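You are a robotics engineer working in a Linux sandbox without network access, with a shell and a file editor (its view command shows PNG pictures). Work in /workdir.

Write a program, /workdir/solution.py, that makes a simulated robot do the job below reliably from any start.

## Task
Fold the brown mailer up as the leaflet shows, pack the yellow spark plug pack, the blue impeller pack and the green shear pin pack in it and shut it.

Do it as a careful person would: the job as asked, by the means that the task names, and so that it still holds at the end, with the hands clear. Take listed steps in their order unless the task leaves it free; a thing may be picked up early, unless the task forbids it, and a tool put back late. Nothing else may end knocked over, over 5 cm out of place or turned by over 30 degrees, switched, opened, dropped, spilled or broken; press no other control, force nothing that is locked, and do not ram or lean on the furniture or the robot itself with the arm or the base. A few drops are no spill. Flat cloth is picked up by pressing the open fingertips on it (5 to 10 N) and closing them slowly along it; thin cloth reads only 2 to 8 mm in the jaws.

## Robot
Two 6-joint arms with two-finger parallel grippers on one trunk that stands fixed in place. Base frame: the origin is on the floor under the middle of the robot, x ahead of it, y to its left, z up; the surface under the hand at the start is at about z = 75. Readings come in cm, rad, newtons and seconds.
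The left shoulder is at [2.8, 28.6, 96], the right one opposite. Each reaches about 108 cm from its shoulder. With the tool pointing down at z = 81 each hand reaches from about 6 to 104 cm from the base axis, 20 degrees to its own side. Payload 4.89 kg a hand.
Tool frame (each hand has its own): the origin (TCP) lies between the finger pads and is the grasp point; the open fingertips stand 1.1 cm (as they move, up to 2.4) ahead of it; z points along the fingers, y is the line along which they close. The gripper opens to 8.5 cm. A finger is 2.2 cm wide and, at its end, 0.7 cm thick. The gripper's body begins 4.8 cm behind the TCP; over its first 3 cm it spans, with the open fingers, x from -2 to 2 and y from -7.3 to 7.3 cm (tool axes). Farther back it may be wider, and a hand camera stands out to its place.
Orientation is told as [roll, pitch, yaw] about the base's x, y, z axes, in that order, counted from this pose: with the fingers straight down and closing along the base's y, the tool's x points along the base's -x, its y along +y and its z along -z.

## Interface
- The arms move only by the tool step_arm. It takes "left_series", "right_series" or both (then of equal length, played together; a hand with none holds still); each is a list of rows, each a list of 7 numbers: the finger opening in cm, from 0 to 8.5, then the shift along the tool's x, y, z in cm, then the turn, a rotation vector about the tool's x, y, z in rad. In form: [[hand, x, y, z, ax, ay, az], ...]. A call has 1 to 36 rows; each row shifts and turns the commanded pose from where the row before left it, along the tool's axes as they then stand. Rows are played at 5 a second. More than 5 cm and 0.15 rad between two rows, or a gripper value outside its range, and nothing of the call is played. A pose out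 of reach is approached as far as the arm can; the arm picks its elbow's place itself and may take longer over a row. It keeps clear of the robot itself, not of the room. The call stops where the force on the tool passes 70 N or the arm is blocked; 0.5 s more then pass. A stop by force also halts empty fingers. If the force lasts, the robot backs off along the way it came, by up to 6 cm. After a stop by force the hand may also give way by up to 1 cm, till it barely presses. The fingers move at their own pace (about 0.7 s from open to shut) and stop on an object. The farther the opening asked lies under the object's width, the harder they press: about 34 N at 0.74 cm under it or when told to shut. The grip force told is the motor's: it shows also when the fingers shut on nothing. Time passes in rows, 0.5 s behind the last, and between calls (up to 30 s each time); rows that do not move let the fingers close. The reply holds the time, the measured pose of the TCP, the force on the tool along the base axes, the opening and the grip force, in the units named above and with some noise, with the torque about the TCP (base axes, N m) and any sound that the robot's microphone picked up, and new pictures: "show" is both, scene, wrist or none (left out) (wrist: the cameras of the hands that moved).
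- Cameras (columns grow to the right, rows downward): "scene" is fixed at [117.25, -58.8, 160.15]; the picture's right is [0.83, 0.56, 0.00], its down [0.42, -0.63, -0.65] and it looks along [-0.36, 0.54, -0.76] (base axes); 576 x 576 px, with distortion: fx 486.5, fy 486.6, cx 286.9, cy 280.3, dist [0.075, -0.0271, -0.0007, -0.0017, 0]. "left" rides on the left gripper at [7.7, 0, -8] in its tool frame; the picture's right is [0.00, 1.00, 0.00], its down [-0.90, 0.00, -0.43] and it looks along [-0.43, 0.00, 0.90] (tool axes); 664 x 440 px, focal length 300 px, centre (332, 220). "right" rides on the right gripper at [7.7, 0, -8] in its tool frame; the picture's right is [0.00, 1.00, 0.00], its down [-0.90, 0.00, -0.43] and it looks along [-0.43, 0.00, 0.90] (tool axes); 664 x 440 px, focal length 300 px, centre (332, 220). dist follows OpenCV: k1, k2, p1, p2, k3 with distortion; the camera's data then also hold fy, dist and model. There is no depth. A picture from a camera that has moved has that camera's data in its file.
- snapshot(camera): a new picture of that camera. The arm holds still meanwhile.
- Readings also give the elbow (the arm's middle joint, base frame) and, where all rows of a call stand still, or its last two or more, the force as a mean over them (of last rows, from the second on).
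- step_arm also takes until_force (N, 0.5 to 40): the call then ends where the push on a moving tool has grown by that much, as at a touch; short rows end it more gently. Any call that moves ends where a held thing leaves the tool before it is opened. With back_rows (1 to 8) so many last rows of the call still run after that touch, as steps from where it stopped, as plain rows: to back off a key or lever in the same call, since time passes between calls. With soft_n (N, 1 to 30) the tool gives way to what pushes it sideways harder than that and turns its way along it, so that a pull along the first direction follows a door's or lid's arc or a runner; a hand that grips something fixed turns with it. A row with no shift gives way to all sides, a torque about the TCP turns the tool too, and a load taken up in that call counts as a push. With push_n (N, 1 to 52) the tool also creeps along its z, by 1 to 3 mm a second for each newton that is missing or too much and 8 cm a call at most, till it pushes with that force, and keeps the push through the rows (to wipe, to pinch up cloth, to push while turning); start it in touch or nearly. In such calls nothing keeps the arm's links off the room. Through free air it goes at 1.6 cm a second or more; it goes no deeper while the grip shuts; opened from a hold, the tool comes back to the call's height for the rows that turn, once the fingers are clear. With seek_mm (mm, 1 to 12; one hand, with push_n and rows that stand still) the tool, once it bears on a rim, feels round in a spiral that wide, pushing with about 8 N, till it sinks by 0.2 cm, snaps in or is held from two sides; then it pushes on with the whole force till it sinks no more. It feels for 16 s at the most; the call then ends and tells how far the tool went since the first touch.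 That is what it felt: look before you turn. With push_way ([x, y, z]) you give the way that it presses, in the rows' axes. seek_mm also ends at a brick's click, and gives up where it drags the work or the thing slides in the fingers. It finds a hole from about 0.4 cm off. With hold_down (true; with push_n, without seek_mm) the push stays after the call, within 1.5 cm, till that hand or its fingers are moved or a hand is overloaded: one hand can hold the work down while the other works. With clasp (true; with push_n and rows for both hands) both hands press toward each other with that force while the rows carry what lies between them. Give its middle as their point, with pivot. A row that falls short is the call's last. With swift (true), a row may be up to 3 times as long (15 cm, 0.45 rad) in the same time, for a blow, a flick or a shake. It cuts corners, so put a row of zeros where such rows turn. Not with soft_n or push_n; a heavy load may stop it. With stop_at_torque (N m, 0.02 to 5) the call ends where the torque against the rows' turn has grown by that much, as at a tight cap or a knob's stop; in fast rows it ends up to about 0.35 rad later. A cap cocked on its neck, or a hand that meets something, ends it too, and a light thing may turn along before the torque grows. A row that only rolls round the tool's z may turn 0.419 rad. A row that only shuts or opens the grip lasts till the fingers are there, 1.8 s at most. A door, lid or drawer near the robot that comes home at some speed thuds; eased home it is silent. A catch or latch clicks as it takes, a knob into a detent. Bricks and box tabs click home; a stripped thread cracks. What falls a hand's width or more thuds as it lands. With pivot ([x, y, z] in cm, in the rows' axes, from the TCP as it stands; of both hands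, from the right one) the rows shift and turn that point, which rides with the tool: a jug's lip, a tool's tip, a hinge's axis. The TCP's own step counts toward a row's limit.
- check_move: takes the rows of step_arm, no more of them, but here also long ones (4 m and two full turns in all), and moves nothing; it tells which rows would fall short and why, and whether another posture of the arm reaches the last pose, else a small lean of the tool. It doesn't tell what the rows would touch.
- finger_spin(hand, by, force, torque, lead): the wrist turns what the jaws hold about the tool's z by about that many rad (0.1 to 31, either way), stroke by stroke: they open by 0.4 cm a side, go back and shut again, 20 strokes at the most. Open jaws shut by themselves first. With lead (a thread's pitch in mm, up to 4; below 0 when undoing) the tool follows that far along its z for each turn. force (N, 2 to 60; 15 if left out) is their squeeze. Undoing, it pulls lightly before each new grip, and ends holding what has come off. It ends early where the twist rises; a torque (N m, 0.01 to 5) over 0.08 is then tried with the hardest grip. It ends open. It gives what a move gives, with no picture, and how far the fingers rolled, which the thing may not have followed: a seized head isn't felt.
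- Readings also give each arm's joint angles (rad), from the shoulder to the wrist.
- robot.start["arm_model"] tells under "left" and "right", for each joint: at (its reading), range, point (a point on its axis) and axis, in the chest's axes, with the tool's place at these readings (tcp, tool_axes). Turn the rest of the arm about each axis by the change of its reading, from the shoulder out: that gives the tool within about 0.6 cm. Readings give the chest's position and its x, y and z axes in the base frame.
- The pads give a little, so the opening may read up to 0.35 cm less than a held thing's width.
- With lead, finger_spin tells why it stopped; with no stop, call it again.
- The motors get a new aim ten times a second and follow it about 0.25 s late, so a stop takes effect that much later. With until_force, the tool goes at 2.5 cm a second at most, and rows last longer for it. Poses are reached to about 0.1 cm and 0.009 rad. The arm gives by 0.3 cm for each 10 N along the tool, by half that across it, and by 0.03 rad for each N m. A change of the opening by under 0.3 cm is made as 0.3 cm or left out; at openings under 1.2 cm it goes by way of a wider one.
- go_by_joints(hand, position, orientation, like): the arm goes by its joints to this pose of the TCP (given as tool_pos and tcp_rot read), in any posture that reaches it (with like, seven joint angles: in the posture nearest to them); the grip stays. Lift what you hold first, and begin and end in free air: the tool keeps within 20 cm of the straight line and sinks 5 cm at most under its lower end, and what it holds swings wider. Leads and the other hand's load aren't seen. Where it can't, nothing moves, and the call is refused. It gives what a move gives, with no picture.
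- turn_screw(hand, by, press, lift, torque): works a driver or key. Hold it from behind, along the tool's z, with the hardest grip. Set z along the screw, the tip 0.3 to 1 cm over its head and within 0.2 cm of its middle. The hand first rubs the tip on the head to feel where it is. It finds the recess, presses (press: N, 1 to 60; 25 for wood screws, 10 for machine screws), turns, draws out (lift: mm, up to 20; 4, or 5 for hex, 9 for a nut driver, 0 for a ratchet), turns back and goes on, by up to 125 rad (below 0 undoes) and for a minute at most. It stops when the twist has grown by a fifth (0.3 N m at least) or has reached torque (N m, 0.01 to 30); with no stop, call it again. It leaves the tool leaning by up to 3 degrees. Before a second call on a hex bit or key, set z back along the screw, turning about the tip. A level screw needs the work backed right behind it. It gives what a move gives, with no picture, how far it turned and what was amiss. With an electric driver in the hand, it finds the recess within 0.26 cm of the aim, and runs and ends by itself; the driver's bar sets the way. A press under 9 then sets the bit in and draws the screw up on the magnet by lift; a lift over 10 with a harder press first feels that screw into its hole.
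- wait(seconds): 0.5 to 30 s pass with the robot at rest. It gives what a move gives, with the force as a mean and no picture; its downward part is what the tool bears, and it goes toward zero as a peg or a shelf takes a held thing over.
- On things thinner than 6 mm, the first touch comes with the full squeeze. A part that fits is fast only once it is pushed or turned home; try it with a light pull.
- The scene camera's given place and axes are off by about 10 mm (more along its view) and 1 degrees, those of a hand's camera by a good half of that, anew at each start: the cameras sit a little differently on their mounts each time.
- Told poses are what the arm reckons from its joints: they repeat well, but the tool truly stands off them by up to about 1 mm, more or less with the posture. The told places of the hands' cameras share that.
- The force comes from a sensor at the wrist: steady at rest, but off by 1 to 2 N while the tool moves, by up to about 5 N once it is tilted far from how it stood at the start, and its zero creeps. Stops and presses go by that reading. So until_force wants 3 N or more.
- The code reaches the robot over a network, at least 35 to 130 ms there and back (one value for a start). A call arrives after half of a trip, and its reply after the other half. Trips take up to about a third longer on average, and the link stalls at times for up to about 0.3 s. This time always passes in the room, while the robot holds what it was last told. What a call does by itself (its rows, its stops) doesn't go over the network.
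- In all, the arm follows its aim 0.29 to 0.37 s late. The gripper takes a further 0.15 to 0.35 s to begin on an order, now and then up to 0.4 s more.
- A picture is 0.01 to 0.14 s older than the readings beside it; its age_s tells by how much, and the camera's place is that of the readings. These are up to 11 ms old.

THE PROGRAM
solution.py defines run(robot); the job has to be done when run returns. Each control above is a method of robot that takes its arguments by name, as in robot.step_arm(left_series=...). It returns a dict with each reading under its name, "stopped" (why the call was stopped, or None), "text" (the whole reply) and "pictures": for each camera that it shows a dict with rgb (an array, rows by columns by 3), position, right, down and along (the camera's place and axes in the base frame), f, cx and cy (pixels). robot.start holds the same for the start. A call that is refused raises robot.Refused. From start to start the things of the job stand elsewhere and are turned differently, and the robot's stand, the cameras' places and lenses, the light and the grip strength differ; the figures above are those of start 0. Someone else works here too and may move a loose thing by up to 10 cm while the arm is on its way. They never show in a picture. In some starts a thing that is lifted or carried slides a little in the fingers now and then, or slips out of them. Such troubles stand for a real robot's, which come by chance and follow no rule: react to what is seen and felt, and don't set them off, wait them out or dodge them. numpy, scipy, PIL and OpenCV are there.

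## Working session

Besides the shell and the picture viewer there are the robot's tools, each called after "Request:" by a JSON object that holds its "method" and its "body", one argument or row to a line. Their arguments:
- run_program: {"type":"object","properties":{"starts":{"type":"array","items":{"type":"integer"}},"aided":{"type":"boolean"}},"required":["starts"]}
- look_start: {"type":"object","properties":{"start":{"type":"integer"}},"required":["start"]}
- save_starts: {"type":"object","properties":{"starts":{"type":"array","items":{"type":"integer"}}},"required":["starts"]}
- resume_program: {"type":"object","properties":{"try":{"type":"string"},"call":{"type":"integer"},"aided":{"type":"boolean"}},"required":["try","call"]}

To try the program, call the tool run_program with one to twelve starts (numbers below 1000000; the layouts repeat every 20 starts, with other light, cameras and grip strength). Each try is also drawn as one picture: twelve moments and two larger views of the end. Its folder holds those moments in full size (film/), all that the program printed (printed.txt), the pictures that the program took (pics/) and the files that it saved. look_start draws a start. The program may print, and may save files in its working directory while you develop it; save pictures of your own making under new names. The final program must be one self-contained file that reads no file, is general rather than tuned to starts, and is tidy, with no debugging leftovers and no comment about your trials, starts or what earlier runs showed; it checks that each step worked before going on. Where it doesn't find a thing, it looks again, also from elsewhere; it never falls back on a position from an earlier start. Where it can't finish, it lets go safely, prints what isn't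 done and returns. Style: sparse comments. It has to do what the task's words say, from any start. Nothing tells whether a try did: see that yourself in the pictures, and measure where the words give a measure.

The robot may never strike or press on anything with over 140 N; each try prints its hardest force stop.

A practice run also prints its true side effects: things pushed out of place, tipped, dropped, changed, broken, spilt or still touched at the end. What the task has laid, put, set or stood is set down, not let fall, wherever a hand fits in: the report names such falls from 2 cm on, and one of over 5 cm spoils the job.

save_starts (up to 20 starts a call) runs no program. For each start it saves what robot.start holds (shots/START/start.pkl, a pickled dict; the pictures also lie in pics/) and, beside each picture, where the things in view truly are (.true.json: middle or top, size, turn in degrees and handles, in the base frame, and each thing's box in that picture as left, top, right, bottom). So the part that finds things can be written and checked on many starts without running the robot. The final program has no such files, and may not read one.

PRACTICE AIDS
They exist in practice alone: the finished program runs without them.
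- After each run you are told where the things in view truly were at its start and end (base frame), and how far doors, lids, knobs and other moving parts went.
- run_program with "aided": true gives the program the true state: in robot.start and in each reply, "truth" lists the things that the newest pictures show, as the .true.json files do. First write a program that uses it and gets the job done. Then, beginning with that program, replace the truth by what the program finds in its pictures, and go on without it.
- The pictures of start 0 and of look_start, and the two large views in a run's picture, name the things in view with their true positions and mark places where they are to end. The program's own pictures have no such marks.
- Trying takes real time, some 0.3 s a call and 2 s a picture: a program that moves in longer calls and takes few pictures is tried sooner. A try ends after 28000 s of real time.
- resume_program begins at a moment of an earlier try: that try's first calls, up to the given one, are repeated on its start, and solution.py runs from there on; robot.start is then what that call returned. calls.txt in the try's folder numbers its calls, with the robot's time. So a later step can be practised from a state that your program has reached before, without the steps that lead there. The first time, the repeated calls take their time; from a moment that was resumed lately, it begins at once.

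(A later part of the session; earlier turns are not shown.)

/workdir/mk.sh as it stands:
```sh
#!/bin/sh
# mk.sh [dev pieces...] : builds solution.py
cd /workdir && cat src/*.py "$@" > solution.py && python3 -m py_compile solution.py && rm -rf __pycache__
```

```bash
cd /workdir && for d in runs/079_*; do echo "$d: $(grep -A1 '   look' $d/log.txt | grep 'spot' | grep -o '[a-z]* *\[(\|true., array(\[[^]]*\]), -\?[0-9]*' | tr -d '\n' | sed "s/true', array//g; s/ *\[(//g; s/  */ /g" | cut -c1-200)"; done; echo; for d in runs/079_*; do echo "$d $(grep 'pack>set_down' $d/log.txt | grep 'as was asked' | grep -o '[RL]\[[^]]*\]F\[[^]]*\]' | tr '\n' ' ' | sed 's/  */ /g')"; done; grep -c BAD runs/079_*/log.txt | tr '\n' ' '
```

```text
runs/079_start203: yello([-6.61, 0.37, 1.5 ]), 90blue([5.37, 0.22, 1.6 ]), 90green([-1.35, 0.36, 1.3 ]), 90
runs/079_start207: yello([-6.73, 0.39, 1.5 ]), 89blue([5.27, 0.66, 1.6 ]), -89green([-1.41, 0.27, 1.3 ]), -90
runs/079_start211: yello([-6.9 , 0.03, 1.5 ]), -89blue([5.31, 0.22, 1.6 ]), 90green([-1.48, 0.01, 1.3 ]), 90
runs/079_start217: yello([-6.73, -0.1 , 1.5 ]), -90blue([ 5.36, -0.1 , 1.6 ]), 88green([-1.43, -0.14, 1.3 ]), 89
runs/079_start218: yello([-6.69, 0.47, 1.5 ]), -89blue([5.26, 0.06, 1.6 ]), 89green([-1.42, 0.26, 1.3 ]), -90
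runs/079_start219: yello([-6.76, -0.04, 1.5 ]), -89blue([ 5.25, -0.2 , 1.6 ]), 89green([-1.44, -0.25, 1.3 ]), 90
runs/079_start48: yello([-6.8 , 0.43, 1.5 ]), -90blue([5.41, 0.76, 1.6 ]), 1green([-1.52, 0.33, 1.3 ]), -90
runs/079_start60: yello([6.69, 0.36, 1.5 ]), 90blue([-5.29, 0.19, 1.6 ]), -89green([1.41, 0.28, 1.3 ]), 90
runs/079_start65: yello([-6.59, 0.37, 1.5 ]), 90blue([5.32, 0.5 , 1.6 ]), 90green([-1.38, 0.3 , 1.3 ]), 90
runs/079_start72: yello([-6.76, 0. , 1.5 ]), -89blue([ 5.34, -0.27, 1.6 ]), 89green([-1.37, -0.05, 1.3 ]), 90

runs/079_start203 R[-3.73 0.43 0.97]F[0 0 0] R[2.47 0.31 0.81]F[0 1 0] R[-1.35 0.28 0.85]F[0 1 0] 
runs/079_start207 R[-3.73 0.36 0.88]F[ 0 -1 1] R[2.47 0.56 0.83]F[0 0 1] R[-1.36 0.25 0.79]F[0 0 1] 
runs/079_start211 R[-3.75 0.13 1.02]F[0 0 1] R[2.4 0.25 0.98]F[0 0 1] R[-1.3 -0.06 0.86]F[-1 0 1] 
runs/079_start217 R[-3.8 0.11 0.85]F[0 0 1] R[2.47 0.39 0.55]F[0 0 1] R[-1.32 0.01 0.7 ]F[0 0 1] 
runs/079_start218 R[-3.73 0.57 0.92]F[0 0 2] R[2.41 0.21 0.78]F[0 0 1] R[-1.43 0.29 0.76]F[-1 1 1] 
runs/079_start219 R[-3.79 0.25 1. ]F[0 0 1] R[ 2.46 -0. 0.74]F[0 0 1] R[-1.44 0.04 0.89]F[-1 0 1] 
runs/079_start48 R[-3.74 0.49 0.88]F[0 0 0] R[2.33 0.64 0.91]F[0 0 1] R[-1.39 0.23 0.86]F[0 0 0] 
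runs/079_start60 L[3.78 0.26 0.82]F[ 0 1 -1] L[-2.44 0.23 1.4 ]F[0 1 0] L[1.42 0.19 0.9 ]F[0 1 0] 
runs/079_start65 R[-3.86 0.42 0.81]F[1 0 1] R[2.54 0.4 0.82]F[1 0 1] R[-1.4 0.17 0.82]F[ 0 -1 1] 
runs/079_start72 R[-3.75 0.16 1.07]F[-1 1 1] R[ 2.48 -0.01 0.87]F[0 0 1] R[-1.38 0.23 0.84]F[-1 0 2] 
runs/079_start203/log.txt:0 runs/079_start207/log.txt:0 runs/079_start211/log.txt:0 runs/079_start217/log.txt:0 runs/079_start218/log.txt:0 runs/079_start219/log.txt:0 runs/079_start48/log.txt:0 runs/079_start60/log.txt:0 runs/079_start65/log.txt:0 runs/079_start72/log.txt:0 
```

```bash
cd /workdir && ./mk.sh && python3 -c "import solution" && awk 'length>120' solution.py; rm -rf src_079; cp -r src src_079; wc -l solution.py; grep -n "open(\|pickle\|truth\|imwrite" solution.py; python3 -m pyflakes solution.py 2>&1 | head -5
```

```text
1362 solution.py
python3.13: No module named pyflakes
```

Request:
{"method": "run_program", "body": {
  "starts": [220,223,226,227,231,232,234,235,236,237,238,239],
  "aided": false
}}

```text
start 220: the program ran to its end; ended at 863 s after 472 calls; force stops 0; side effects: none; picture: runs/080_start220/film.png
truly, at the start (base frame, cm): brown mailer middle [89.5, -18.2, 75.1], turned 90.0 degrees; yellow spark plug pack middle [76.0, 14.5, 77.1], turned 88.0 degrees; brown mailer inside top [89.1, -18.2, 75.3], turned 90.0 degrees; blue impeller pack middle [83.0, 14.3, 77.2], turned 88.0 degrees; green shear pin pack middle [91.0, 14.0, 76.9], turned 88.0 degrees; mailer leaflet middle [45.4, -19.7, 88.3], turned 86.0 degrees; brown mailer tuck flap middle [62.3, -18.2, 75.1], turned to -0.0 degrees (shut 90.0, open 0.0); brown mailer lid middle [71.1, -18.2, 75.1], turned to -0.0 degrees (shut 90.0, open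 0.0); brown mailer left lid wing middle [71.0, -29.7, 75.1], turned to 0.0 degrees (shut 90.0, open 0.0); brown mailer right lid wing middle [71.0, -6.6, 75.1], turned to 0.0 degrees (shut 90.0, open 0.0); used spark plug middle [69.0, 44.5, 79.4], turned 0.0 degrees; spares board middle [84.5, 14.2, 75.4], turned 88.0 degrees; used spark plug middle [72.6, 44.5, 79.4], turned 0.0 degrees; brown mailer back wall middle [80.2, -18.2, 75.1], turned to -0.0 degrees (shut 90.0, open 0.0); spark plug block middle [72.6, 44.5, 76.5], turned 0.0 degrees; brown mailer left back ear middle [80.3, -30.9, 75.1], turned to 0.0 degrees (shut 90.0, open 0.0)
truly, at the end (base frame, cm): brown mailer left wall top middle [69.8, 2.8, 81.5], turned to 79.2 degrees (shut 90.0, open 0.0); brown mailer right wall top middle [63.8, -16.4, 81.5], turned to 82.1 degrees (shut 90.0, open 0.0); mailer leaflet middle [45.2, -19.5, 88.3], turned 86.0 degrees; brown mailer left outer wall middle [69.9, 3.1, 78.3], turned to 89.7 degrees (shut 90.0, open 0.0); brown mailer left inner wall middle [69.7, 2.4, 78.5], turned to 100.0 degrees (shut 90.0, open 0.0); used spark plug middle [69.0, 44.5, 79.4], turned 0.0 degrees; used spark plug middle [72.6, 44.5, 79.4], turned 0.0 degrees; brown mailer right outer wall middle [63.7, -16.7, 78.3], turned to 89.6 degrees (shut 90.0, open 0.0); brown mailer right lid wing middle [64.0, -15.6, 78.9], turned to 89.0 degrees (shut 90.0, open 0.0); brown mailer right inner wall middle [63.9, -16.0, 78.4], turned to 97.2 degrees (shut 90.0, open 0.0); plug tester hood middle [48.2, 55.0, 87.7], turned to -0.0 degrees (shut 0.0, open 100.0); spark plug block middle [72.6, 44.5, 76.5], turned 0.0 degrees; brown mailer lid middle [66.8, -6.8, 81.3], turned to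 90.7 degrees (shut 90.0, open 0.0); spares board middle [84.5, 14.2, 75.4], turned 88.0 degrees; brown mailer front wall middle [60.9, -4.9, 78.3], turned to 89.1 degrees (shut 90.0, open 0.0); brown mailer tuck flap middle [61.2, -5.0, 78.2], turned to 89.0 degrees (shut 90.0, open 0.0)
truly, parts that move: brown mailer tuck flap turns from 90 (shut) to 0 (open) degrees: -0 at the start, -0 to 112.3 on the way, 89 at the end; brown mailer lid turns from 90 (shut) to 0 (open) degrees: -0 at the start, -0 to 90.7 on the way, 90.7 at the end; brown mailer left lid wing turns from 90 (shut) to 0 (open) degrees: 0 at the start, 0 to 89.8 on the way, 89 at the end; brown mailer right lid wing turns from 90 (shut) to 0 (open) degrees: 0 at the start, 0 to 89.7 on the way, 89 at the end; brown mailer back wall turns from 90 (shut) to 0 (open) degrees: -0 at the start, -0 to 91.2 on the way, 91.2 at the end; brown mailer left back ear turns from 90 (shut) to 0 (open) degrees: 0 at the start, -24.3 to 148.1 on the way, 89.6 at the end; brown mailer right back ear turns from 90 (shut) to 0 (open) degrees: 0 at the start, -22.2 to 146.8 on the way, 89.6 at the end; brown mailer left wall top turns from 90 (shut) to 0 (open) degrees: 0 at the start, -0.4 to 79.9 on the way, 79.2 at the end
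the mailer is packed and shut

start 223: the program ran to its end; ended at 552 s after 280 calls; force stops 0; side effects: none; picture: runs/080_start223/film.png
truly, at the start (base frame, cm): brown mailer middle [52.9, 18.7, 75.1], turned -90.0 degrees; yellow spark plug pack middle [45.0, -23.7, 77.1], turned 94.0 degrees; brown mailer inside top [53.3, 18.7, 75.3], turned -90.0 degrees; blue impeller pack middle [51.9, -23.2, 77.2], turned 94.0 degrees; green shear pin pack middle [59.9, -22.6, 76.9], turned 94.0 degrees; spares board middle [53.4, -23.1, 75.4], turned 94.0 degrees; brown mailer front wall middle [43.6, 18.6, 75.1], turned to 0.0 degrees (shut 90.0, open 0.0); brown mailer back wall middle [62.2, 18.7, 75.1], turned to -0.0 degrees (shut 90.0, open 0.0); used spark plug middle [67.4, -54.5, 79.4], turned 180.0 degrees; brown mailer left outer wall middle [52.8, 32.2, 75.1], turned to 0.0 degrees (shut 90.0, open 0.0); brown mailer right outer wall middle [53.0, 5.2, 75.1], turned to 0.0 degrees (shut 90.0, open 0.0); brown mailer left front ear middle [43.7, 31.3, 75.1], turned to -0.0 degrees (shut 90.0, open 0.0); used spark plug middle [71.0, -54.5, 79.4], turned 180.0 degrees; brown mailer left back ear middle [62.0, 31.5, 75.1], turned to 0.0 degrees (shut 90.0, open 0.0); brown mailer right front ear middle [43.8, 5.9, 75.1], turned to -0.0 degrees (shut 90.0, open 0.0); brown mailer left wall top middle [52.8, 35.7, 75.1], turned to 0.0 degrees (shut 90.0, open 0.0)
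truly, at the end (base frame, cm): brown mailer right wall top middle [58.9, 4.5, 81.5], turned to 89.7 degrees (shut 90.0, open 0.0); brown mailer left wall top middle [64.5, 23.8, 81.5], turned to 86.6 degrees (shut 90.0, open 0.0); brown mailer right outer wall middle [58.9, 4.2, 78.3], turned to 89.6 degrees (shut 90.0, open 0.0); brown mailer left outer wall middle [64.6, 24.1, 78.3], turned to 89.6 degrees (shut 90.0, open 0.0); brown mailer right lid wing middle [59.1, 5.3, 79.0], turned to 89.0 degrees (shut 90.0, open 0.0); brown mailer right inner wall middle [59.0, 4.9, 78.4], turned to 89.7 degrees (shut 90.0, open 0.0); brown mailer left lid wing middle [64.2, 23.0, 79.0], turned to 89.0 degrees (shut 90.0, open 0.0); brown mailer left inner wall middle [64.4, 23.4, 78.4], turned to 92.7 degrees (shut 90.0, open 0.0); spares board middle [53.4, -23.1, 75.4], turned 94.0 degrees; brown mailer lid middle [61.7, 14.1, 81.3], turned to 90.2 degrees (shut 90.0, open 0.0); brown mailer tuck flap middle [56.0, 15.8, 78.4], turned to 89.5 degrees (shut 90.0, open 0.0); brown mailer front wall middle [55.8, 15.9, 78.3], turned to 89.2 degrees (shut 90.0, open 0.0); brown mailer back wall middle [67.6, 12.5, 78.3], turned to 91.2 degrees (shut 90.0, open 0.0); mailer leaflet middle [95.1, 9.4, 88.3], turned -99.0 degrees
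truly, parts that move: brown mailer front wall turns from 90 (shut) to 0 (open) degrees: 0 at the start, 0 to 146.1 on the way, 89.2 at the end; brown mailer back wall turns from 90 (shut) to 0 (open) degrees: -0 at the start, -0 to 91.2 on the way, 91.2 at the end; brown mailer left outer wall turns from 90 (shut) to 0 (open) degrees: 0 at the start, 0 to 90.4 on the way, 89.6 at the end; brown mailer right outer wall turns from 90 (shut) to 0 (open) degrees: 0 at the start, 0 to 90.4 on the way, 89.6 at the end; brown mailer left front ear turns from 90 (shut) to 0 (open) degrees: -0 at the start, -27 to 147.1 on the way, 89.5 at the end; brown mailer left back ear turns from 90 (shut) to 0 (open) degrees: 0 at the start, -24.8 to 149.3 on the way, 89.6 at the end; brown mailer right front ear turns from 90 (shut) to 0 (open) degrees: -0 at the start, -27 to 146.4 on the way, 89.5 at the end; brown mailer left wall top turns from 90 (shut) to 0 (open) degrees: 0 at the start, -0.6 to 88 on the way, 86.6 at the end
the mailer is packed and shut

start 226: the program ran to its end; ended at 529 s after 278 calls; force stops 0; side effects: none; picture: runs/080_start226/film.png
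truly, at the start (base frame, cm): brown mailer middle [57.8, 31.9, 75.1], turned -64.0 degrees; yellow spark plug pack middle [49.5, 0.7, 77.1], turned 81.0 degrees; brown mailer inside top [58.2, 32.1, 75.3], turned -64.0 degrees; blue impeller pack middle [56.4, -0.3, 77.2], turned 81.0 degrees; green shear pin pack middle [64.3, -1.5, 76.9], turned 81.0 degrees; spares board middle [57.9, -0.5, 75.4], turned 81.0 degrees; brown mailer left wall top middle [50.4, 47.2, 75.1], turned to 0.0 degrees (shut 90.0, open 0.0); brown mailer left outer wall middle [51.9, 44.1, 75.1], turned to 0.0 degrees (shut 90.0, open 0.0); brown mailer left inner wall middle [48.9, 50.3, 75.1], turned to 0.0 degrees (shut 90.0, open 0.0); brown mailer left back ear middle [60.5, 47.4, 75.1], turned to 0.0 degrees (shut 90.0, open 0.0); brown mailer left front ear middle [44.0, 39.4, 75.1], turned to -0.0 degrees (shut 90.0, open 0.0); brown mailer left lid wing middle [69.4, 50.4, 75.1], turned to 0.0 degrees (shut 90.0, open 0.0); brown mailer back wall middle [66.2, 36.0, 75.1], turned to -0.0 degrees (shut 90.0, open 0.0); brown mailer right inner wall middle [66.7, 13.6, 75.1], turned to 0.0 degrees (shut 90.0, open 0.0); brown mailer front wall middle [49.5, 27.9, 75.1], turned to 0.0 degrees (shut 90.0, open 0.0); brown mailer lid middle [74.4, 40.0, 75.1], turned to 0.0 degrees (shut 90.0, open 0.0)
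truly, at the end (base frame, cm): brown mailer right wall top middle [59.2, 18.5, 81.5], turned to 81.8 degrees (shut 90.0, open 0.0); brown mailer left wall top middle [64.9, 37.7, 81.5], turned to 85.1 degrees (shut 90.0, open 0.0); spares board middle [57.9, -0.5, 75.4], turned 81.0 degrees; brown mailer right outer wall middle [59.1, 18.2, 78.3], turned to 89.6 degrees (shut 90.0, open 0.0); brown mailer left outer wall middle [65.0, 38.0, 78.3], turned to 89.6 degrees (shut 90.0, open 0.0); brown mailer right lid wing middle [59.3, 19.2, 79.0], turned to 89.0 degrees (shut 90.0, open 0.0); brown mailer right inner wall middle [59.3, 18.8, 78.4], turned to 97.4 degrees (shut 90.0, open 0.0); brown mailer left lid wing middle [64.7, 36.9, 79.0], turned to 89.0 degrees (shut 90.0, open 0.0); brown mailer left inner wall middle [64.8, 37.3, 78.4], turned to 94.3 degrees (shut 90.0, open 0.0); brown mailer lid middle [62.1, 28.1, 81.4], turned to 89.3 degrees (shut 90.0, open 0.0); brown mailer tuck flap middle [56.4, 29.8, 78.5], turned to 90.3 degrees (shut 90.0, open 0.0); brown mailer front wall middle [56.1, 29.9, 78.3], turned to 89.2 degrees (shut 90.0, open 0.0); brown mailer back wall middle [67.9, 26.3, 78.3], turned to 91.2 degrees (shut 90.0, open 0.0)
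truly, parts that move: brown mailer left wall top turns from 90 (shut) to 0 (open) degrees: 0 at the start, -0.4 to 86 on the way, 85.1 at the end; brown mailer left outer wall turns from 90 (shut) to 0 (open) degrees: 0 at the start, 0 to 90.5 on the way, 89.6 at the end; brown mailer left inner wall turns from 90 (shut) to 0 (open) degrees: 0 at the start, 0 to 112.4 on the way, 94.3 at the end; brown mailer left back ear turns from 90 (shut) to 0 (open) degrees: 0 at the start, -23.8 to 148.2 on the way, 89.6 at the end; brown mailer left front ear turns from 90 (shut) to 0 (open) degrees: -0 at the start, -22.4 to 149.3 on the way, 89.5 at the end; brown mailer left lid wing turns from 90 (shut) to 0 (open) degrees: 0 at the start, 0 to 90.6 on the way, 89 at the end; brown mailer back wall turns from 90 (shut) to 0 (open) degrees: -0 at the start, -0 to 91.2 on the way, 91.2 at the end; brown mailer right inner wall turns from 90 (shut) to 0 (open) degrees: 0 at the start, -0.1 to 100.4 on the way, 97.4 at the end
the mailer is packed and shut

start 227: the program ran to its end; ended at 615 s after 324 calls; force stops 0; side effects: none; picture: runs/080_start227/film.png
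truly, at the start (base frame, cm): brown mailer middle [47.7, 26.1, 75.1], turned -92.0 degrees; yellow spark plug pack middle [54.3, -7.5, 77.1], turned -86.0 degrees; brown mailer inside top [48.1, 26.0, 75.3], turned -92.0 degrees; blue impeller pack middle [47.3, -8.0, 77.2], turned -86.0 degrees; green shear pin pack middle [39.3, -8.5, 76.9], turned -86.0 degrees; brown mailer left back ear middle [57.3, 38.4, 75.1], turned to 0.0 degrees (shut 90.0, open 0.0); brown mailer left lid wing middle [66.6, 36.9, 75.1], turned to 0.0 degrees (shut 90.0, open 0.0); brown mailer left wall top middle [48.3, 43.0, 75.1], turned to 0.0 degrees (shut 90.0, open 0.0); brown mailer left inner wall middle [48.4, 46.5, 75.1], turned to 0.0 degrees (shut 90.0, open 0.0); brown mailer left outer wall middle [48.2, 39.6, 75.1], turned to 0.0 degrees (shut 90.0, open 0.0); spares board middle [45.8, -8.1, 75.4], turned -86.0 degrees; brown mailer back wall middle [57.0, 25.7, 75.1], turned to -0.0 degrees (shut 90.0, open 0.0); brown mailer right inner wall middle [46.9, 5.7, 75.1], turned to 0.0 degrees (shut 90.0, open 0.0); brown mailer lid middle [66.1, 25.4, 75.1], turned to -0.0 degrees (shut 90.0, open 0.0); brown mailer right wall top middle [47.0, 9.1, 75.1], turned to 0.0 degrees (shut 90.0, open 0.0); brown mailer left front ear middle [39.0, 39.1, 75.1], turned to -0.0 degrees (shut 90.0, open 0.0)
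truly, at the end (base frame, cm): spares board middle [45.8, -8.1, 75.4], turned -86.0 degrees; brown mailer right wall top middle [53.7, 4.6, 81.5], turned to 80.4 degrees (shut 90.0, open 0.0); brown mailer left wall top middle [59.4, 23.9, 81.5], turned to 86.9 degrees (shut 90.0, open 0.0); brown mailer right outer wall middle [53.6, 4.3, 78.3], turned to 89.6 degrees (shut 90.0, open 0.0); brown mailer left outer wall middle [59.4, 24.2, 78.3], turned to 89.6 degrees (shut 90.0, open 0.0); brown mailer right inner wall middle [53.8, 5.0, 78.5], turned to 98.8 degrees (shut 90.0, open 0.0); brown mailer right lid wing middle [53.9, 5.4, 78.9], turned to 89.0 degrees (shut 90.0, open 0.0); brown mailer left lid wing middle [59.1, 23.1, 78.9], turned to 89.0 degrees (shut 90.0, open 0.0); brown mailer left inner wall middle [59.2, 23.5, 78.4], turned to 92.5 degrees (shut 90.0, open 0.0); brown mailer lid middle [56.6, 14.2, 81.3], turned to 90.4 degrees (shut 90.0, open 0.0); brown mailer tuck flap middle [50.9, 15.9, 78.3], turned to 89.2 degrees (shut 90.0, open 0.0); brown mailer front wall middle [50.6, 16.0, 78.3], turned to 89.1 degrees (shut 90.0, open 0.0); brown mailer back wall middle [62.4, 12.5, 78.3], turned to 91.2 degrees (shut 90.0, open 0.0); mailer leaflet middle [89.5, 31.8, 88.3], turned -89.0 degrees; used spark plug middle [62.4, -39.5, 79.4], turned 180.0 degrees; spark plug block middle [62.4, -39.5, 76.5], turned 180.0 degrees
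truly, parts that move: brown mailer left back ear turns from 90 (shut) to 0 (open) degrees: 0 at the start, -25.1 to 146.1 on the way, 89.6 at the end; brown mailer left lid wing turns from 90 (shut) to 0 (open) degrees: 0 at the start, 0 to 90.7 on the way, 89 at the end; brown mailer left wall top turns from 90 (shut) to 0 (open) degrees: 0 at the start, -0.4 to 88.1 on the way, 86.9 at the end; brown mailer left inner wall turns from 90 (shut) to 0 (open) degrees: 0 at the start, 0 to 118.6 on the way, 92.5 at the end; brown mailer left outer wall turns from 90 (shut) to 0 (open) degrees: 0 at the start, 0 to 90.4 on the way, 89.6 at the end; brown mailer back wall turns from 90 (shut) to 0 (open) degrees: -0 at the start, -0 to 146.6 on the way, 91.2 at the end; brown mailer right inner wall turns from 90 (shut) to 0 (open) degrees: 0 at the start, 0 to 115.7 on the way, 98.8 at the end; brown mailer lid turns from 90 (shut) to 0 (open) degrees: -0 at the start, -0 to 90.4 on the way, 90.4 at the end
packing the yellow spark plug pack: stopped in row 6 (right hand): the held thing left the tool; the commanded pose is now the measured one
the mailer is packed and shut

start 231: the program ran to its end; ended at 559 s after 286 calls; force stops 0; side effects: none; picture: runs/080_start231/film.png
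truly, at the start (base frame, cm): brown mailer middle [50.6, 16.5, 75.1], turned -108.0 degrees; yellow spark plug pack middle [45.3, -23.3, 77.1], turned 89.0 degrees; brown mailer inside top [51.0, 16.3, 75.3], turned -108.0 degrees; blue impeller pack middle [52.3, -23.5, 77.2], turned 89.0 degrees; green shear pin pack middle [60.3, -23.7, 76.9], turned 89.0 degrees; brown mailer left back ear middle [63.2, 25.7, 75.1], turned to 0.0 degrees (shut 90.0, open 0.0); spares board middle [53.8, -23.5, 75.4], turned 89.0 degrees; brown mailer left outer wall middle [54.8, 29.3, 75.1], turned to 0.0 degrees (shut 90.0, open 0.0); brown mailer left wall top middle [55.8, 32.6, 75.1], turned to 0.0 degrees (shut 90.0, open 0.0); brown mailer back wall middle [59.5, 13.6, 75.1], turned to -0.0 degrees (shut 90.0, open 0.0); brown mailer left lid wing middle [71.8, 21.7, 75.1], turned to 0.0 degrees (shut 90.0, open 0.0); brown mailer left inner wall middle [56.9, 35.9, 75.1], turned to 0.0 degrees (shut 90.0, open 0.0); brown mailer lid middle [68.1, 10.8, 75.1], turned to -0.0 degrees (shut 90.0, open 0.0); brown mailer left front ear middle [45.8, 31.4, 75.1], turned to -0.0 degrees (shut 90.0, open 0.0); brown mailer front wall middle [41.8, 19.3, 75.1], turned to 0.0 degrees (shut 90.0, open 0.0); used spark plug middle [62.4, -54.5, 79.4], turned -180.0 degrees
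truly, at the end (base frame, cm): brown mailer right wall top middle [54.8, 4.4, 81.5], turned to 81.3 degrees (shut 90.0, open 0.0); brown mailer left wall top middle [60.6, 23.6, 81.5], turned to 79.9 degrees (shut 90.0, open 0.0); brown mailer right outer wall middle [54.7, 4.1, 78.3], turned to 89.6 degrees (shut 90.0, open 0.0); brown mailer right lid wing middle [55.0, 5.2, 79.0], turned to 89.0 degrees (shut 90.0, open 0.0); brown mailer right inner wall middle [54.9, 4.8, 78.5], turned to 98.0 degrees (shut 90.0, open 0.0); brown mailer left outer wall middle [60.7, 23.9, 78.3], turned to 89.6 degrees (shut 90.0, open 0.0); brown mailer left lid wing middle [60.3, 22.9, 79.0], turned to 89.0 degrees (shut 90.0, open 0.0); brown mailer left inner wall middle [60.5, 23.3, 78.5], turned to 99.3 degrees (shut 90.0, open 0.0); spares board middle [53.8, -23.5, 75.4], turned 89.0 degrees; brown mailer lid middle [57.7, 14.0, 81.4], turned to 89.4 degrees (shut 90.0, open 0.0); brown mailer tuck flap middle [52.0, 15.7, 78.5], turned to 90.2 degrees (shut 90.0, open 0.0); brown mailer front wall middle [51.7, 15.8, 78.3], turned to 89.1 degrees (shut 90.0, open 0.0); brown mailer back wall middle [63.5, 12.3, 78.3], turned to 91.2 degrees (shut 90.0, open 0.0); mailer leaflet middle [90.6, 10.8, 88.3], turned -97.0 degrees
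truly, parts that move: brown mailer left back ear turns from 90 (shut) to 0 (open) degrees: 0 at the start, -25.5 to 147.8 on the way, 89.6 at the end; brown mailer left outer wall turns from 90 (shut) to 0 (open) degrees: 0 at the start, 0 to 90.4 on the way, 89.6 at the end; brown mailer left wall top turns from 90 (shut) to 0 (open) degrees: 0 at the start, -0.6 to 90 on the way, 79.9 at the end; brown mailer back wall turns from 90 (shut) to 0 (open) degrees: -0 at the start, -0.1 to 91.2 on the way, 91.2 at the end; brown mailer left lid wing turns from 90 (shut) to 0 (open) degrees: 0 at the start, 0 to 90.2 on the way, 89 at the end; brown mailer left inner wall turns from 90 (shut) to 0 (open) degrees: 0 at the start, 0 to 109.5 on the way, 99.3 at the end; brown mailer lid turns from 90 (shut) to 0 (open) degrees: -0 at the start, -0 to 89.4 on the way, 89.4 at the end; brown mailer left front ear turns from 90 (shut) to 0 (open) degrees: -0 at the start, -23.1 to 149.5 on the way, 89.5 at the end
the mailer is packed and shut

start 232: the program ran to its end; ended at 567 s after 285 calls; force stops 0; side effects: none; picture: runs/080_start232/film.png
truly, at the start (base frame, cm): brown mailer middle [51.5, 23.4, 75.1], turned -44.0 degrees; yellow spark plug pack middle [36.2, -10.9, 77.1], turned 95.0 degrees; brown mailer inside top [51.8, 23.7, 75.3], turned -44.0 degrees; blue impeller pack middle [43.2, -10.3, 77.2], turned 95.0 degrees; green shear pin pack middle [51.2, -9.5, 76.9], turned 95.0 degrees; spares board middle [44.7, -10.1, 75.4], turned 95.0 degrees; brown mailer right front ear middle [54.3, 7.9, 75.1], turned to -0.0 degrees (shut 90.0, open 0.0); brown mailer front wall middle [45.1, 16.7, 75.1], turned to 0.0 degrees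 (shut 90.0, open 0.0); brown mailer back wall middle [58.0, 30.1, 75.1], turned to -0.0 degrees (shut 90.0, open 0.0); brown mailer left outer wall middle [41.8, 32.7, 75.1], turned to 0.0 degrees (shut 90.0, open 0.0); brown mailer right inner wall middle [66.2, 9.2, 75.1], turned to 0.0 degrees (shut 90.0, open 0.0); brown mailer left front ear middle [36.0, 25.6, 75.1], turned to -0.0 degrees (shut 90.0, open 0.0); brown mailer left back ear middle [48.7, 38.8, 75.1], turned to 0.0 degrees (shut 90.0, open 0.0); brown mailer right outer wall middle [61.3, 14.0, 75.1], turned to 0.0 degrees (shut 90.0, open 0.0); brown mailer right wall top middle [63.8, 11.6, 75.1], turned to 0.0 degrees (shut 90.0, open 0.0); brown mailer left wall top middle [39.3, 35.2, 75.1], turned to 0.0 degrees (shut 90.0, open 0.0)
truly, at the end (base frame, cm): spares board middle [44.7, -10.1, 75.4], turned 95.0 degrees; brown mailer left wall top middle [63.0, 27.0, 81.5], turned to 87.8 degrees (shut 90.0, open 0.0); brown mailer right wall top middle [57.1, 7.8, 81.5], turned to 80.8 degrees (shut 90.0, open 0.0); brown mailer left outer wall middle [63.1, 27.3, 78.3], turned to 89.6 degrees (shut 90.0, open 0.0); brown mailer right outer wall middle [57.0, 7.5, 78.3], turned to 89.6 degrees (shut 90.0, open 0.0); brown mailer left lid wing middle [62.8, 26.2, 79.0], turned to 88.9 degrees (shut 90.0, open 0.0); brown mailer right inner wall middle [57.2, 8.2, 78.5], turned to 98.5 degrees (shut 90.0, open 0.0); brown mailer right lid wing middle [57.3, 8.6, 79.0], turned to 89.0 degrees (shut 90.0, open 0.0); brown mailer left inner wall middle [62.9, 26.6, 78.4], turned to 91.6 degrees (shut 90.0, open 0.0); brown mailer lid middle [60.1, 17.4, 81.3], turned to 90.3 degrees (shut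 90.0, open 0.0); brown mailer tuck flap middle [54.4, 19.1, 78.3], turned to 89.4 degrees (shut 90.0, open 0.0); brown mailer front wall middle [54.1, 19.2, 78.3], turned to 89.1 degrees (shut 90.0, open 0.0); brown mailer back wall middle [65.9, 15.6, 78.3], turned to 91.2 degrees (shut 90.0, open 0.0); mailer leaflet middle [89.6, 7.0, 88.3], turned -106.0 degrees
truly, parts that move: brown mailer right front ear turns from 90 (shut) to 0 (open) degrees: -0 at the start, -24.2 to 148.3 on the way, 89.5 at the end; brown mailer front wall turns from 90 (shut) to 0 (open) degrees: 0 at the start, 0 to 145.1 on the way, 89.1 at the end; brown mailer back wall turns from 90 (shut) to 0 (open) degrees: -0 at the start, -0 to 91.2 on the way, 91.2 at the end; brown mailer left outer wall turns from 90 (shut) to 0 (open) degrees: 0 at the start, 0 to 90.4 on the way, 89.6 at the end; brown mailer right inner wall turns from 90 (shut) to 0 (open) degrees: 0 at the start, 0 to 106.4 on the way, 98.5 at the end; brown mailer left front ear turns from 90 (shut) to 0 (open) degrees: -0 at the start, -24.2 to 149.5 on the way, 89.5 at the end; brown mailer left back ear turns from 90 (shut) to 0 (open) degrees: 0 at the start, -23.7 to 147.9 on the way, 89.6 at the end; brown mailer right outer wall turns from 90 (shut) to 0 (open) degrees: 0 at the start, 0 to 90.4 on the way, 89.6 at the end
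the mailer is packed and shut

start 234: the program ran to its end; ended at 532 s after 276 calls; force stops 0; side effects: none; picture: runs/080_start234/film.png
truly, at the start (base frame, cm): brown mailer middle [53.4, 14.7, 75.1], turned -69.0 degrees; yellow spark plug pack middle [67.8, -27.5, 77.1], turned -112.0 degrees; brown mailer inside top [53.8, 14.8, 75.3], turned -69.0 degrees; blue impeller pack middle [61.3, -24.9, 77.2], turned -112.0 degrees; green shear pin pack middle [53.9, -21.9, 76.9], turned -112.0 degrees; brown mailer back wall middle [62.1, 18.0, 75.1], turned to -0.0 degrees (shut 90.0, open 0.0); brown mailer front wall middle [44.8, 11.4, 75.1], turned to 0.0 degrees (shut 90.0, open 0.0); brown mailer right outer wall middle [58.3, 2.1, 75.1], turned to 0.0 degrees (shut 90.0, open 0.0); brown mailer right back ear middle [66.6, 6.1, 75.1], turned to 0.0 degrees (shut 90.0, open 0.0); brown mailer right front ear middle [49.4, -0.5, 75.1], turned to -0.0 degrees (shut 90.0, open 0.0); brown mailer right wall top middle [59.5, -1.2, 75.1], turned to 0.0 degrees (shut 90.0, open 0.0); spares board middle [59.9, -24.3, 75.4], turned -112.0 degrees; brown mailer left outer wall middle [48.6, 27.3, 75.1], turned to 0.0 degrees (shut 90.0, open 0.0); brown mailer right inner wall middle [60.8, -4.4, 75.1], turned to 0.0 degrees (shut 90.0, open 0.0); brown mailer left back ear middle [57.4, 29.9, 75.1], turned to 0.0 degrees (shut 90.0, open 0.0); brown mailer left front ear middle [40.3, 23.3, 75.1], turned to -0.0 degrees (shut 90.0, open 0.0)
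truly, at the end (base frame, cm): brown mailer right wall top middle [57.6, 5.1, 81.5], turned to 81.2 degrees (shut 90.0, open 0.0); brown mailer left wall top middle [63.5, 24.3, 81.5], turned to 85.0 degrees (shut 90.0, open 0.0); brown mailer right outer wall middle [57.5, 4.8, 78.3], turned to 89.6 degrees (shut 90.0, open 0.0); brown mailer left outer wall middle [63.6, 24.6, 78.3], turned to 89.6 degrees (shut 90.0, open 0.0); brown mailer right lid wing middle [57.8, 5.9, 79.0], turned to 89.0 degrees (shut 90.0, open 0.0); brown mailer right inner wall middle [57.7, 5.5, 78.5], turned to 98.1 degrees (shut 90.0, open 0.0); brown mailer left lid wing middle [63.2, 23.5, 79.0], turned to 89.0 degrees (shut 90.0, open 0.0); brown mailer left inner wall middle [63.4, 23.9, 78.4], turned to 94.3 degrees (shut 90.0, open 0.0); spares board middle [59.9, -24.3, 75.4], turned -112.0 degrees; brown mailer lid middle [60.6, 14.7, 81.3], turned to 90.0 degrees (shut 90.0, open 0.0); brown mailer tuck flap middle [54.9, 16.4, 78.4], turned to 89.6 degrees (shut 90.0, open 0.0); brown mailer front wall middle [54.6, 16.5, 78.3], turned to 89.1 degrees (shut 90.0, open 0.0); brown mailer back wall middle [66.4, 12.9, 78.3], turned to 91.2 degrees (shut 90.0, open 0.0)
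truly, parts that move: brown mailer back wall turns from 90 (shut) to 0 (open) degrees: -0 at the start, -0 to 146.3 on the way, 91.2 at the end; brown mailer front wall turns from 90 (shut) to 0 (open) degrees: 0 at the start, 0 to 146.7 on the way, 89.1 at the end; brown mailer right outer wall turns from 90 (shut) to 0 (open) degrees: 0 at the start, 0 to 90.4 on the way, 89.6 at the end; brown mailer right back ear turns from 90 (shut) to 0 (open) degrees: 0 at the start, -23.4 to 148 on the way, 89.6 at the end; brown mailer right front ear turns from 90 (shut) to 0 (open) degrees: -0 at the start, -27.9 to 150.5 on the way, 89.5 at the end; brown mailer right wall top turns from 90 (shut) to 0 (open) degrees: 0 at the start, 0 to 99.2 on the way, 81.2 at the end; brown mailer left outer wall turns from 90 (shut) to 0 (open) degrees: 0 at the start, 0 to 90.4 on the way, 89.6 at the end; brown mailer right inner wall turns from 90 (shut) to 0 (open) degrees: 0 at the start, 0 to 100.1 on the way, 98.1 at the end
the mailer is packed and shut

start 235: the program ran to its end; ended at 561 s after 279 calls; force stops 0; side effects: none; picture: runs/080_start235/film.png
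truly, at the start (base frame, cm): brown mailer middle [51.5, 4.5, 75.1], turned -127.0 degrees; yellow spark plug pack middle [58.4, -30.0, 77.1], turned -91.0 degrees; brown mailer inside top [51.8, 4.3, 75.3], turned -127.0 degrees; blue impeller pack middle [51.4, -29.9, 77.2], turned -91.0 degrees; green shear pin pack middle [43.4, -29.8, 76.9], turned -91.0 degrees; used spark plug middle [62.4, -59.5, 79.4], turned 180.0 degrees; used spark plug middle [66.0, -59.5, 79.4], turned 180.0 degrees; spark plug block middle [62.4, -59.5, 76.5], turned 180.0 degrees; brown mailer left outer wall middle [59.6, 15.3, 75.1], turned to 0.0 degrees (shut 90.0, open 0.0); brown mailer back wall middle [58.9, -1.0, 75.1], turned to -0.0 degrees (shut 90.0, open 0.0); brown mailer left back ear middle [66.5, 9.2, 75.1], turned to 0.0 degrees (shut 90.0, open 0.0); brown mailer front wall middle [44.1, 10.1, 75.1], turned to 0.0 degrees (shut 90.0, open 0.0); brown mailer left wall top middle [61.7, 18.1, 75.1], turned to 0.0 degrees (shut 90.0, open 0.0); brown mailer left front ear middle [51.8, 20.2, 75.1], turned to -0.0 degrees (shut 90.0, open 0.0); plug tester hood middle [86.7, -70.0, 87.7], turned to -0.0 degrees (shut 0.0, open 100.0); brown mailer left inner wall middle [63.7, 20.9, 75.1], turned to 0.0 degrees (shut 90.0, open 0.0)
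truly, at the end (base frame, cm): brown mailer right wall top middle [54.9, -2.6, 81.5], turned to 81.0 degrees (shut 90.0, open 0.0); brown mailer left wall top middle [60.6, 16.6, 81.5], turned to 86.6 degrees (shut 90.0, open 0.0); brown mailer right outer wall middle [54.8, -2.9, 78.3], turned to 89.6 degrees (shut 90.0, open 0.0); brown mailer left outer wall middle [60.7, 16.9, 78.3], turned to 89.6 degrees (shut 90.0, open 0.0); brown mailer right inner wall middle [55.0, -2.2, 78.5], turned to 98.3 degrees (shut 90.0, open 0.0); brown mailer right lid wing middle [55.1, -1.9, 78.9], turned to 89.0 degrees (shut 90.0, open 0.0); brown mailer left lid wing middle [60.4, 15.8, 78.9], turned to 88.9 degrees (shut 90.0, open 0.0); brown mailer left inner wall middle [60.5, 16.2, 78.4], turned to 92.9 degrees (shut 90.0, open 0.0); spares board middle [49.9, -29.9, 75.4], turned -91.0 degrees; brown mailer lid middle [57.8, 7.0, 81.3], turned to 90.6 degrees (shut 90.0, open 0.0); brown mailer front wall middle [51.8, 8.8, 78.3], turned to 89.2 degrees (shut 90.0, open 0.0); brown mailer tuck flap middle [52.1, 8.7, 78.3], turned to 89.0 degrees (shut 90.0, open 0.0); brown mailer back wall middle [63.6, 5.2, 78.3], turned to 91.2 degrees (shut 90.0, open 0.0); mailer leaflet middle [91.4, 12.3, 88.3], turned -90.0 degrees
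truly, parts that move: brown mailer left outer wall turns from 90 (shut) to 0 (open) degrees: 0 at the start, 0 to 90.4 on the way, 89.6 at the end; brown mailer back wall turns from 90 (shut) to 0 (open) degrees: -0 at the start, -0 to 91.2 on the way, 91.2 at the end; brown mailer left back ear turns from 90 (shut) to 0 (open) degrees: 0 at the start, -24.7 to 148.8 on the way, 89.6 at the end; brown mailer front wall turns from 90 (shut) to 0 (open) degrees: 0 at the start, 0 to 147.3 on the way, 89.2 at the end; brown mailer left wall top turns from 90 (shut) to 0 (open) degrees: 0 at the start, -0.6 to 88.4 on the way, 86.6 at the end; brown mailer left front ear turns from 90 (shut) to 0 (open) degrees: -0 at the start, -29.2 to 147.4 on the way, 89.5 at the end; plug tester hood turns from 0 (shut) to 100 (open) degrees: -0 at the start, -0 to -0 on the way, -0 at the end; brown mailer left inner wall turns from 90 (shut) to 0 (open) degrees: 0 at the start, 0 to 121 on the way, 92.9 at the end
the mailer is packed and shut

start 236: the program ran to its end; ended at 574 s after 278 calls; force stops 0; side effects: none; picture: runs/080_start236/film.png
truly, at the start (base frame, cm): brown mailer middle [53.3, 10.0, 75.1], turned -65.0 degrees; yellow spark plug pack middle [65.0, -23.7, 77.1], turned -89.0 degrees; brown mailer inside top [53.7, 10.2, 75.3], turned -65.0 degrees; blue impeller pack middle [58.0, -23.8, 77.2], turned -89.0 degrees; green shear pin pack middle [50.0, -23.9, 76.9], turned -89.0 degrees; used spark plug middle [67.4, -54.5, 79.4], turned -180.0 degrees; used spark plug middle [71.0, -54.5, 79.4], turned -180.0 degrees; spark plug block middle [67.4, -54.5, 76.5], turned -180.0 degrees; brown mailer back wall middle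 [61.8, 13.9, 75.1], turned to -0.0 degrees (shut 90.0, open 0.0); spares board middle [56.5, -23.8, 75.4], turned -89.0 degrees; brown mailer left outer wall middle [47.6, 22.2, 75.1], turned to 0.0 degrees (shut 90.0, open 0.0); brown mailer front wall middle [44.9, 6.1, 75.1], turned to 0.0 degrees (shut 90.0, open 0.0); brown mailer left back ear middle [56.3, 25.4, 75.1], turned to 0.0 degrees (shut 90.0, open 0.0); brown mailer left wall top middle [46.2, 25.4, 75.1], turned to 0.0 degrees (shut 90.0, open 0.0); brown mailer left front ear middle [39.6, 17.7, 75.1], turned to -0.0 degrees (shut 90.0, open 0.0); brown mailer right outer wall middle [59.0, -2.3, 75.1], turned to 0.0 degrees (shut 90.0, open 0.0)
truly, at the end (base frame, cm): brown mailer right wall top middle [55.5, 3.4, 81.5], turned to 90.4 degrees (shut 90.0, open 0.0); brown mailer left wall top middle [61.4, 22.6, 81.5], turned to 80.6 degrees (shut 90.0, open 0.0); brown mailer right outer wall middle [55.4, 3.1, 78.3], turned to 89.6 degrees (shut 90.0, open 0.0); brown mailer left outer wall middle [61.5, 22.9, 78.3], turned to 89.6 degrees (shut 90.0, open 0.0); brown mailer right lid wing middle [55.7, 4.2, 79.0], turned to 89.0 degrees (shut 90.0, open 0.0); brown mailer right inner wall middle [55.7, 3.8, 78.3], turned to 89.0 degrees (shut 90.0, open 0.0); brown mailer left lid wing middle [61.1, 21.8, 79.0], turned to 89.0 degrees (shut 90.0, open 0.0); brown mailer left inner wall middle [61.3, 22.2, 78.5], turned to 98.6 degrees (shut 90.0, open 0.0); spares board middle [56.5, -23.8, 75.4], turned -89.0 degrees; brown mailer lid middle [58.5, 13.0, 81.3], turned to 89.9 degrees (shut 90.0, open 0.0); brown mailer tuck flap middle [52.8, 14.7, 78.4], turned to 89.7 degrees (shut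 90.0, open 0.0); brown mailer front wall middle [52.5, 14.8, 78.3], turned to 89.1 degrees (shut 90.0, open 0.0); brown mailer back wall middle [64.3, 11.2, 78.3], turned to 91.2 degrees (shut 90.0, open 0.0); mailer leaflet middle [94.8, 19.6, 88.3], turned -76.0 degrees
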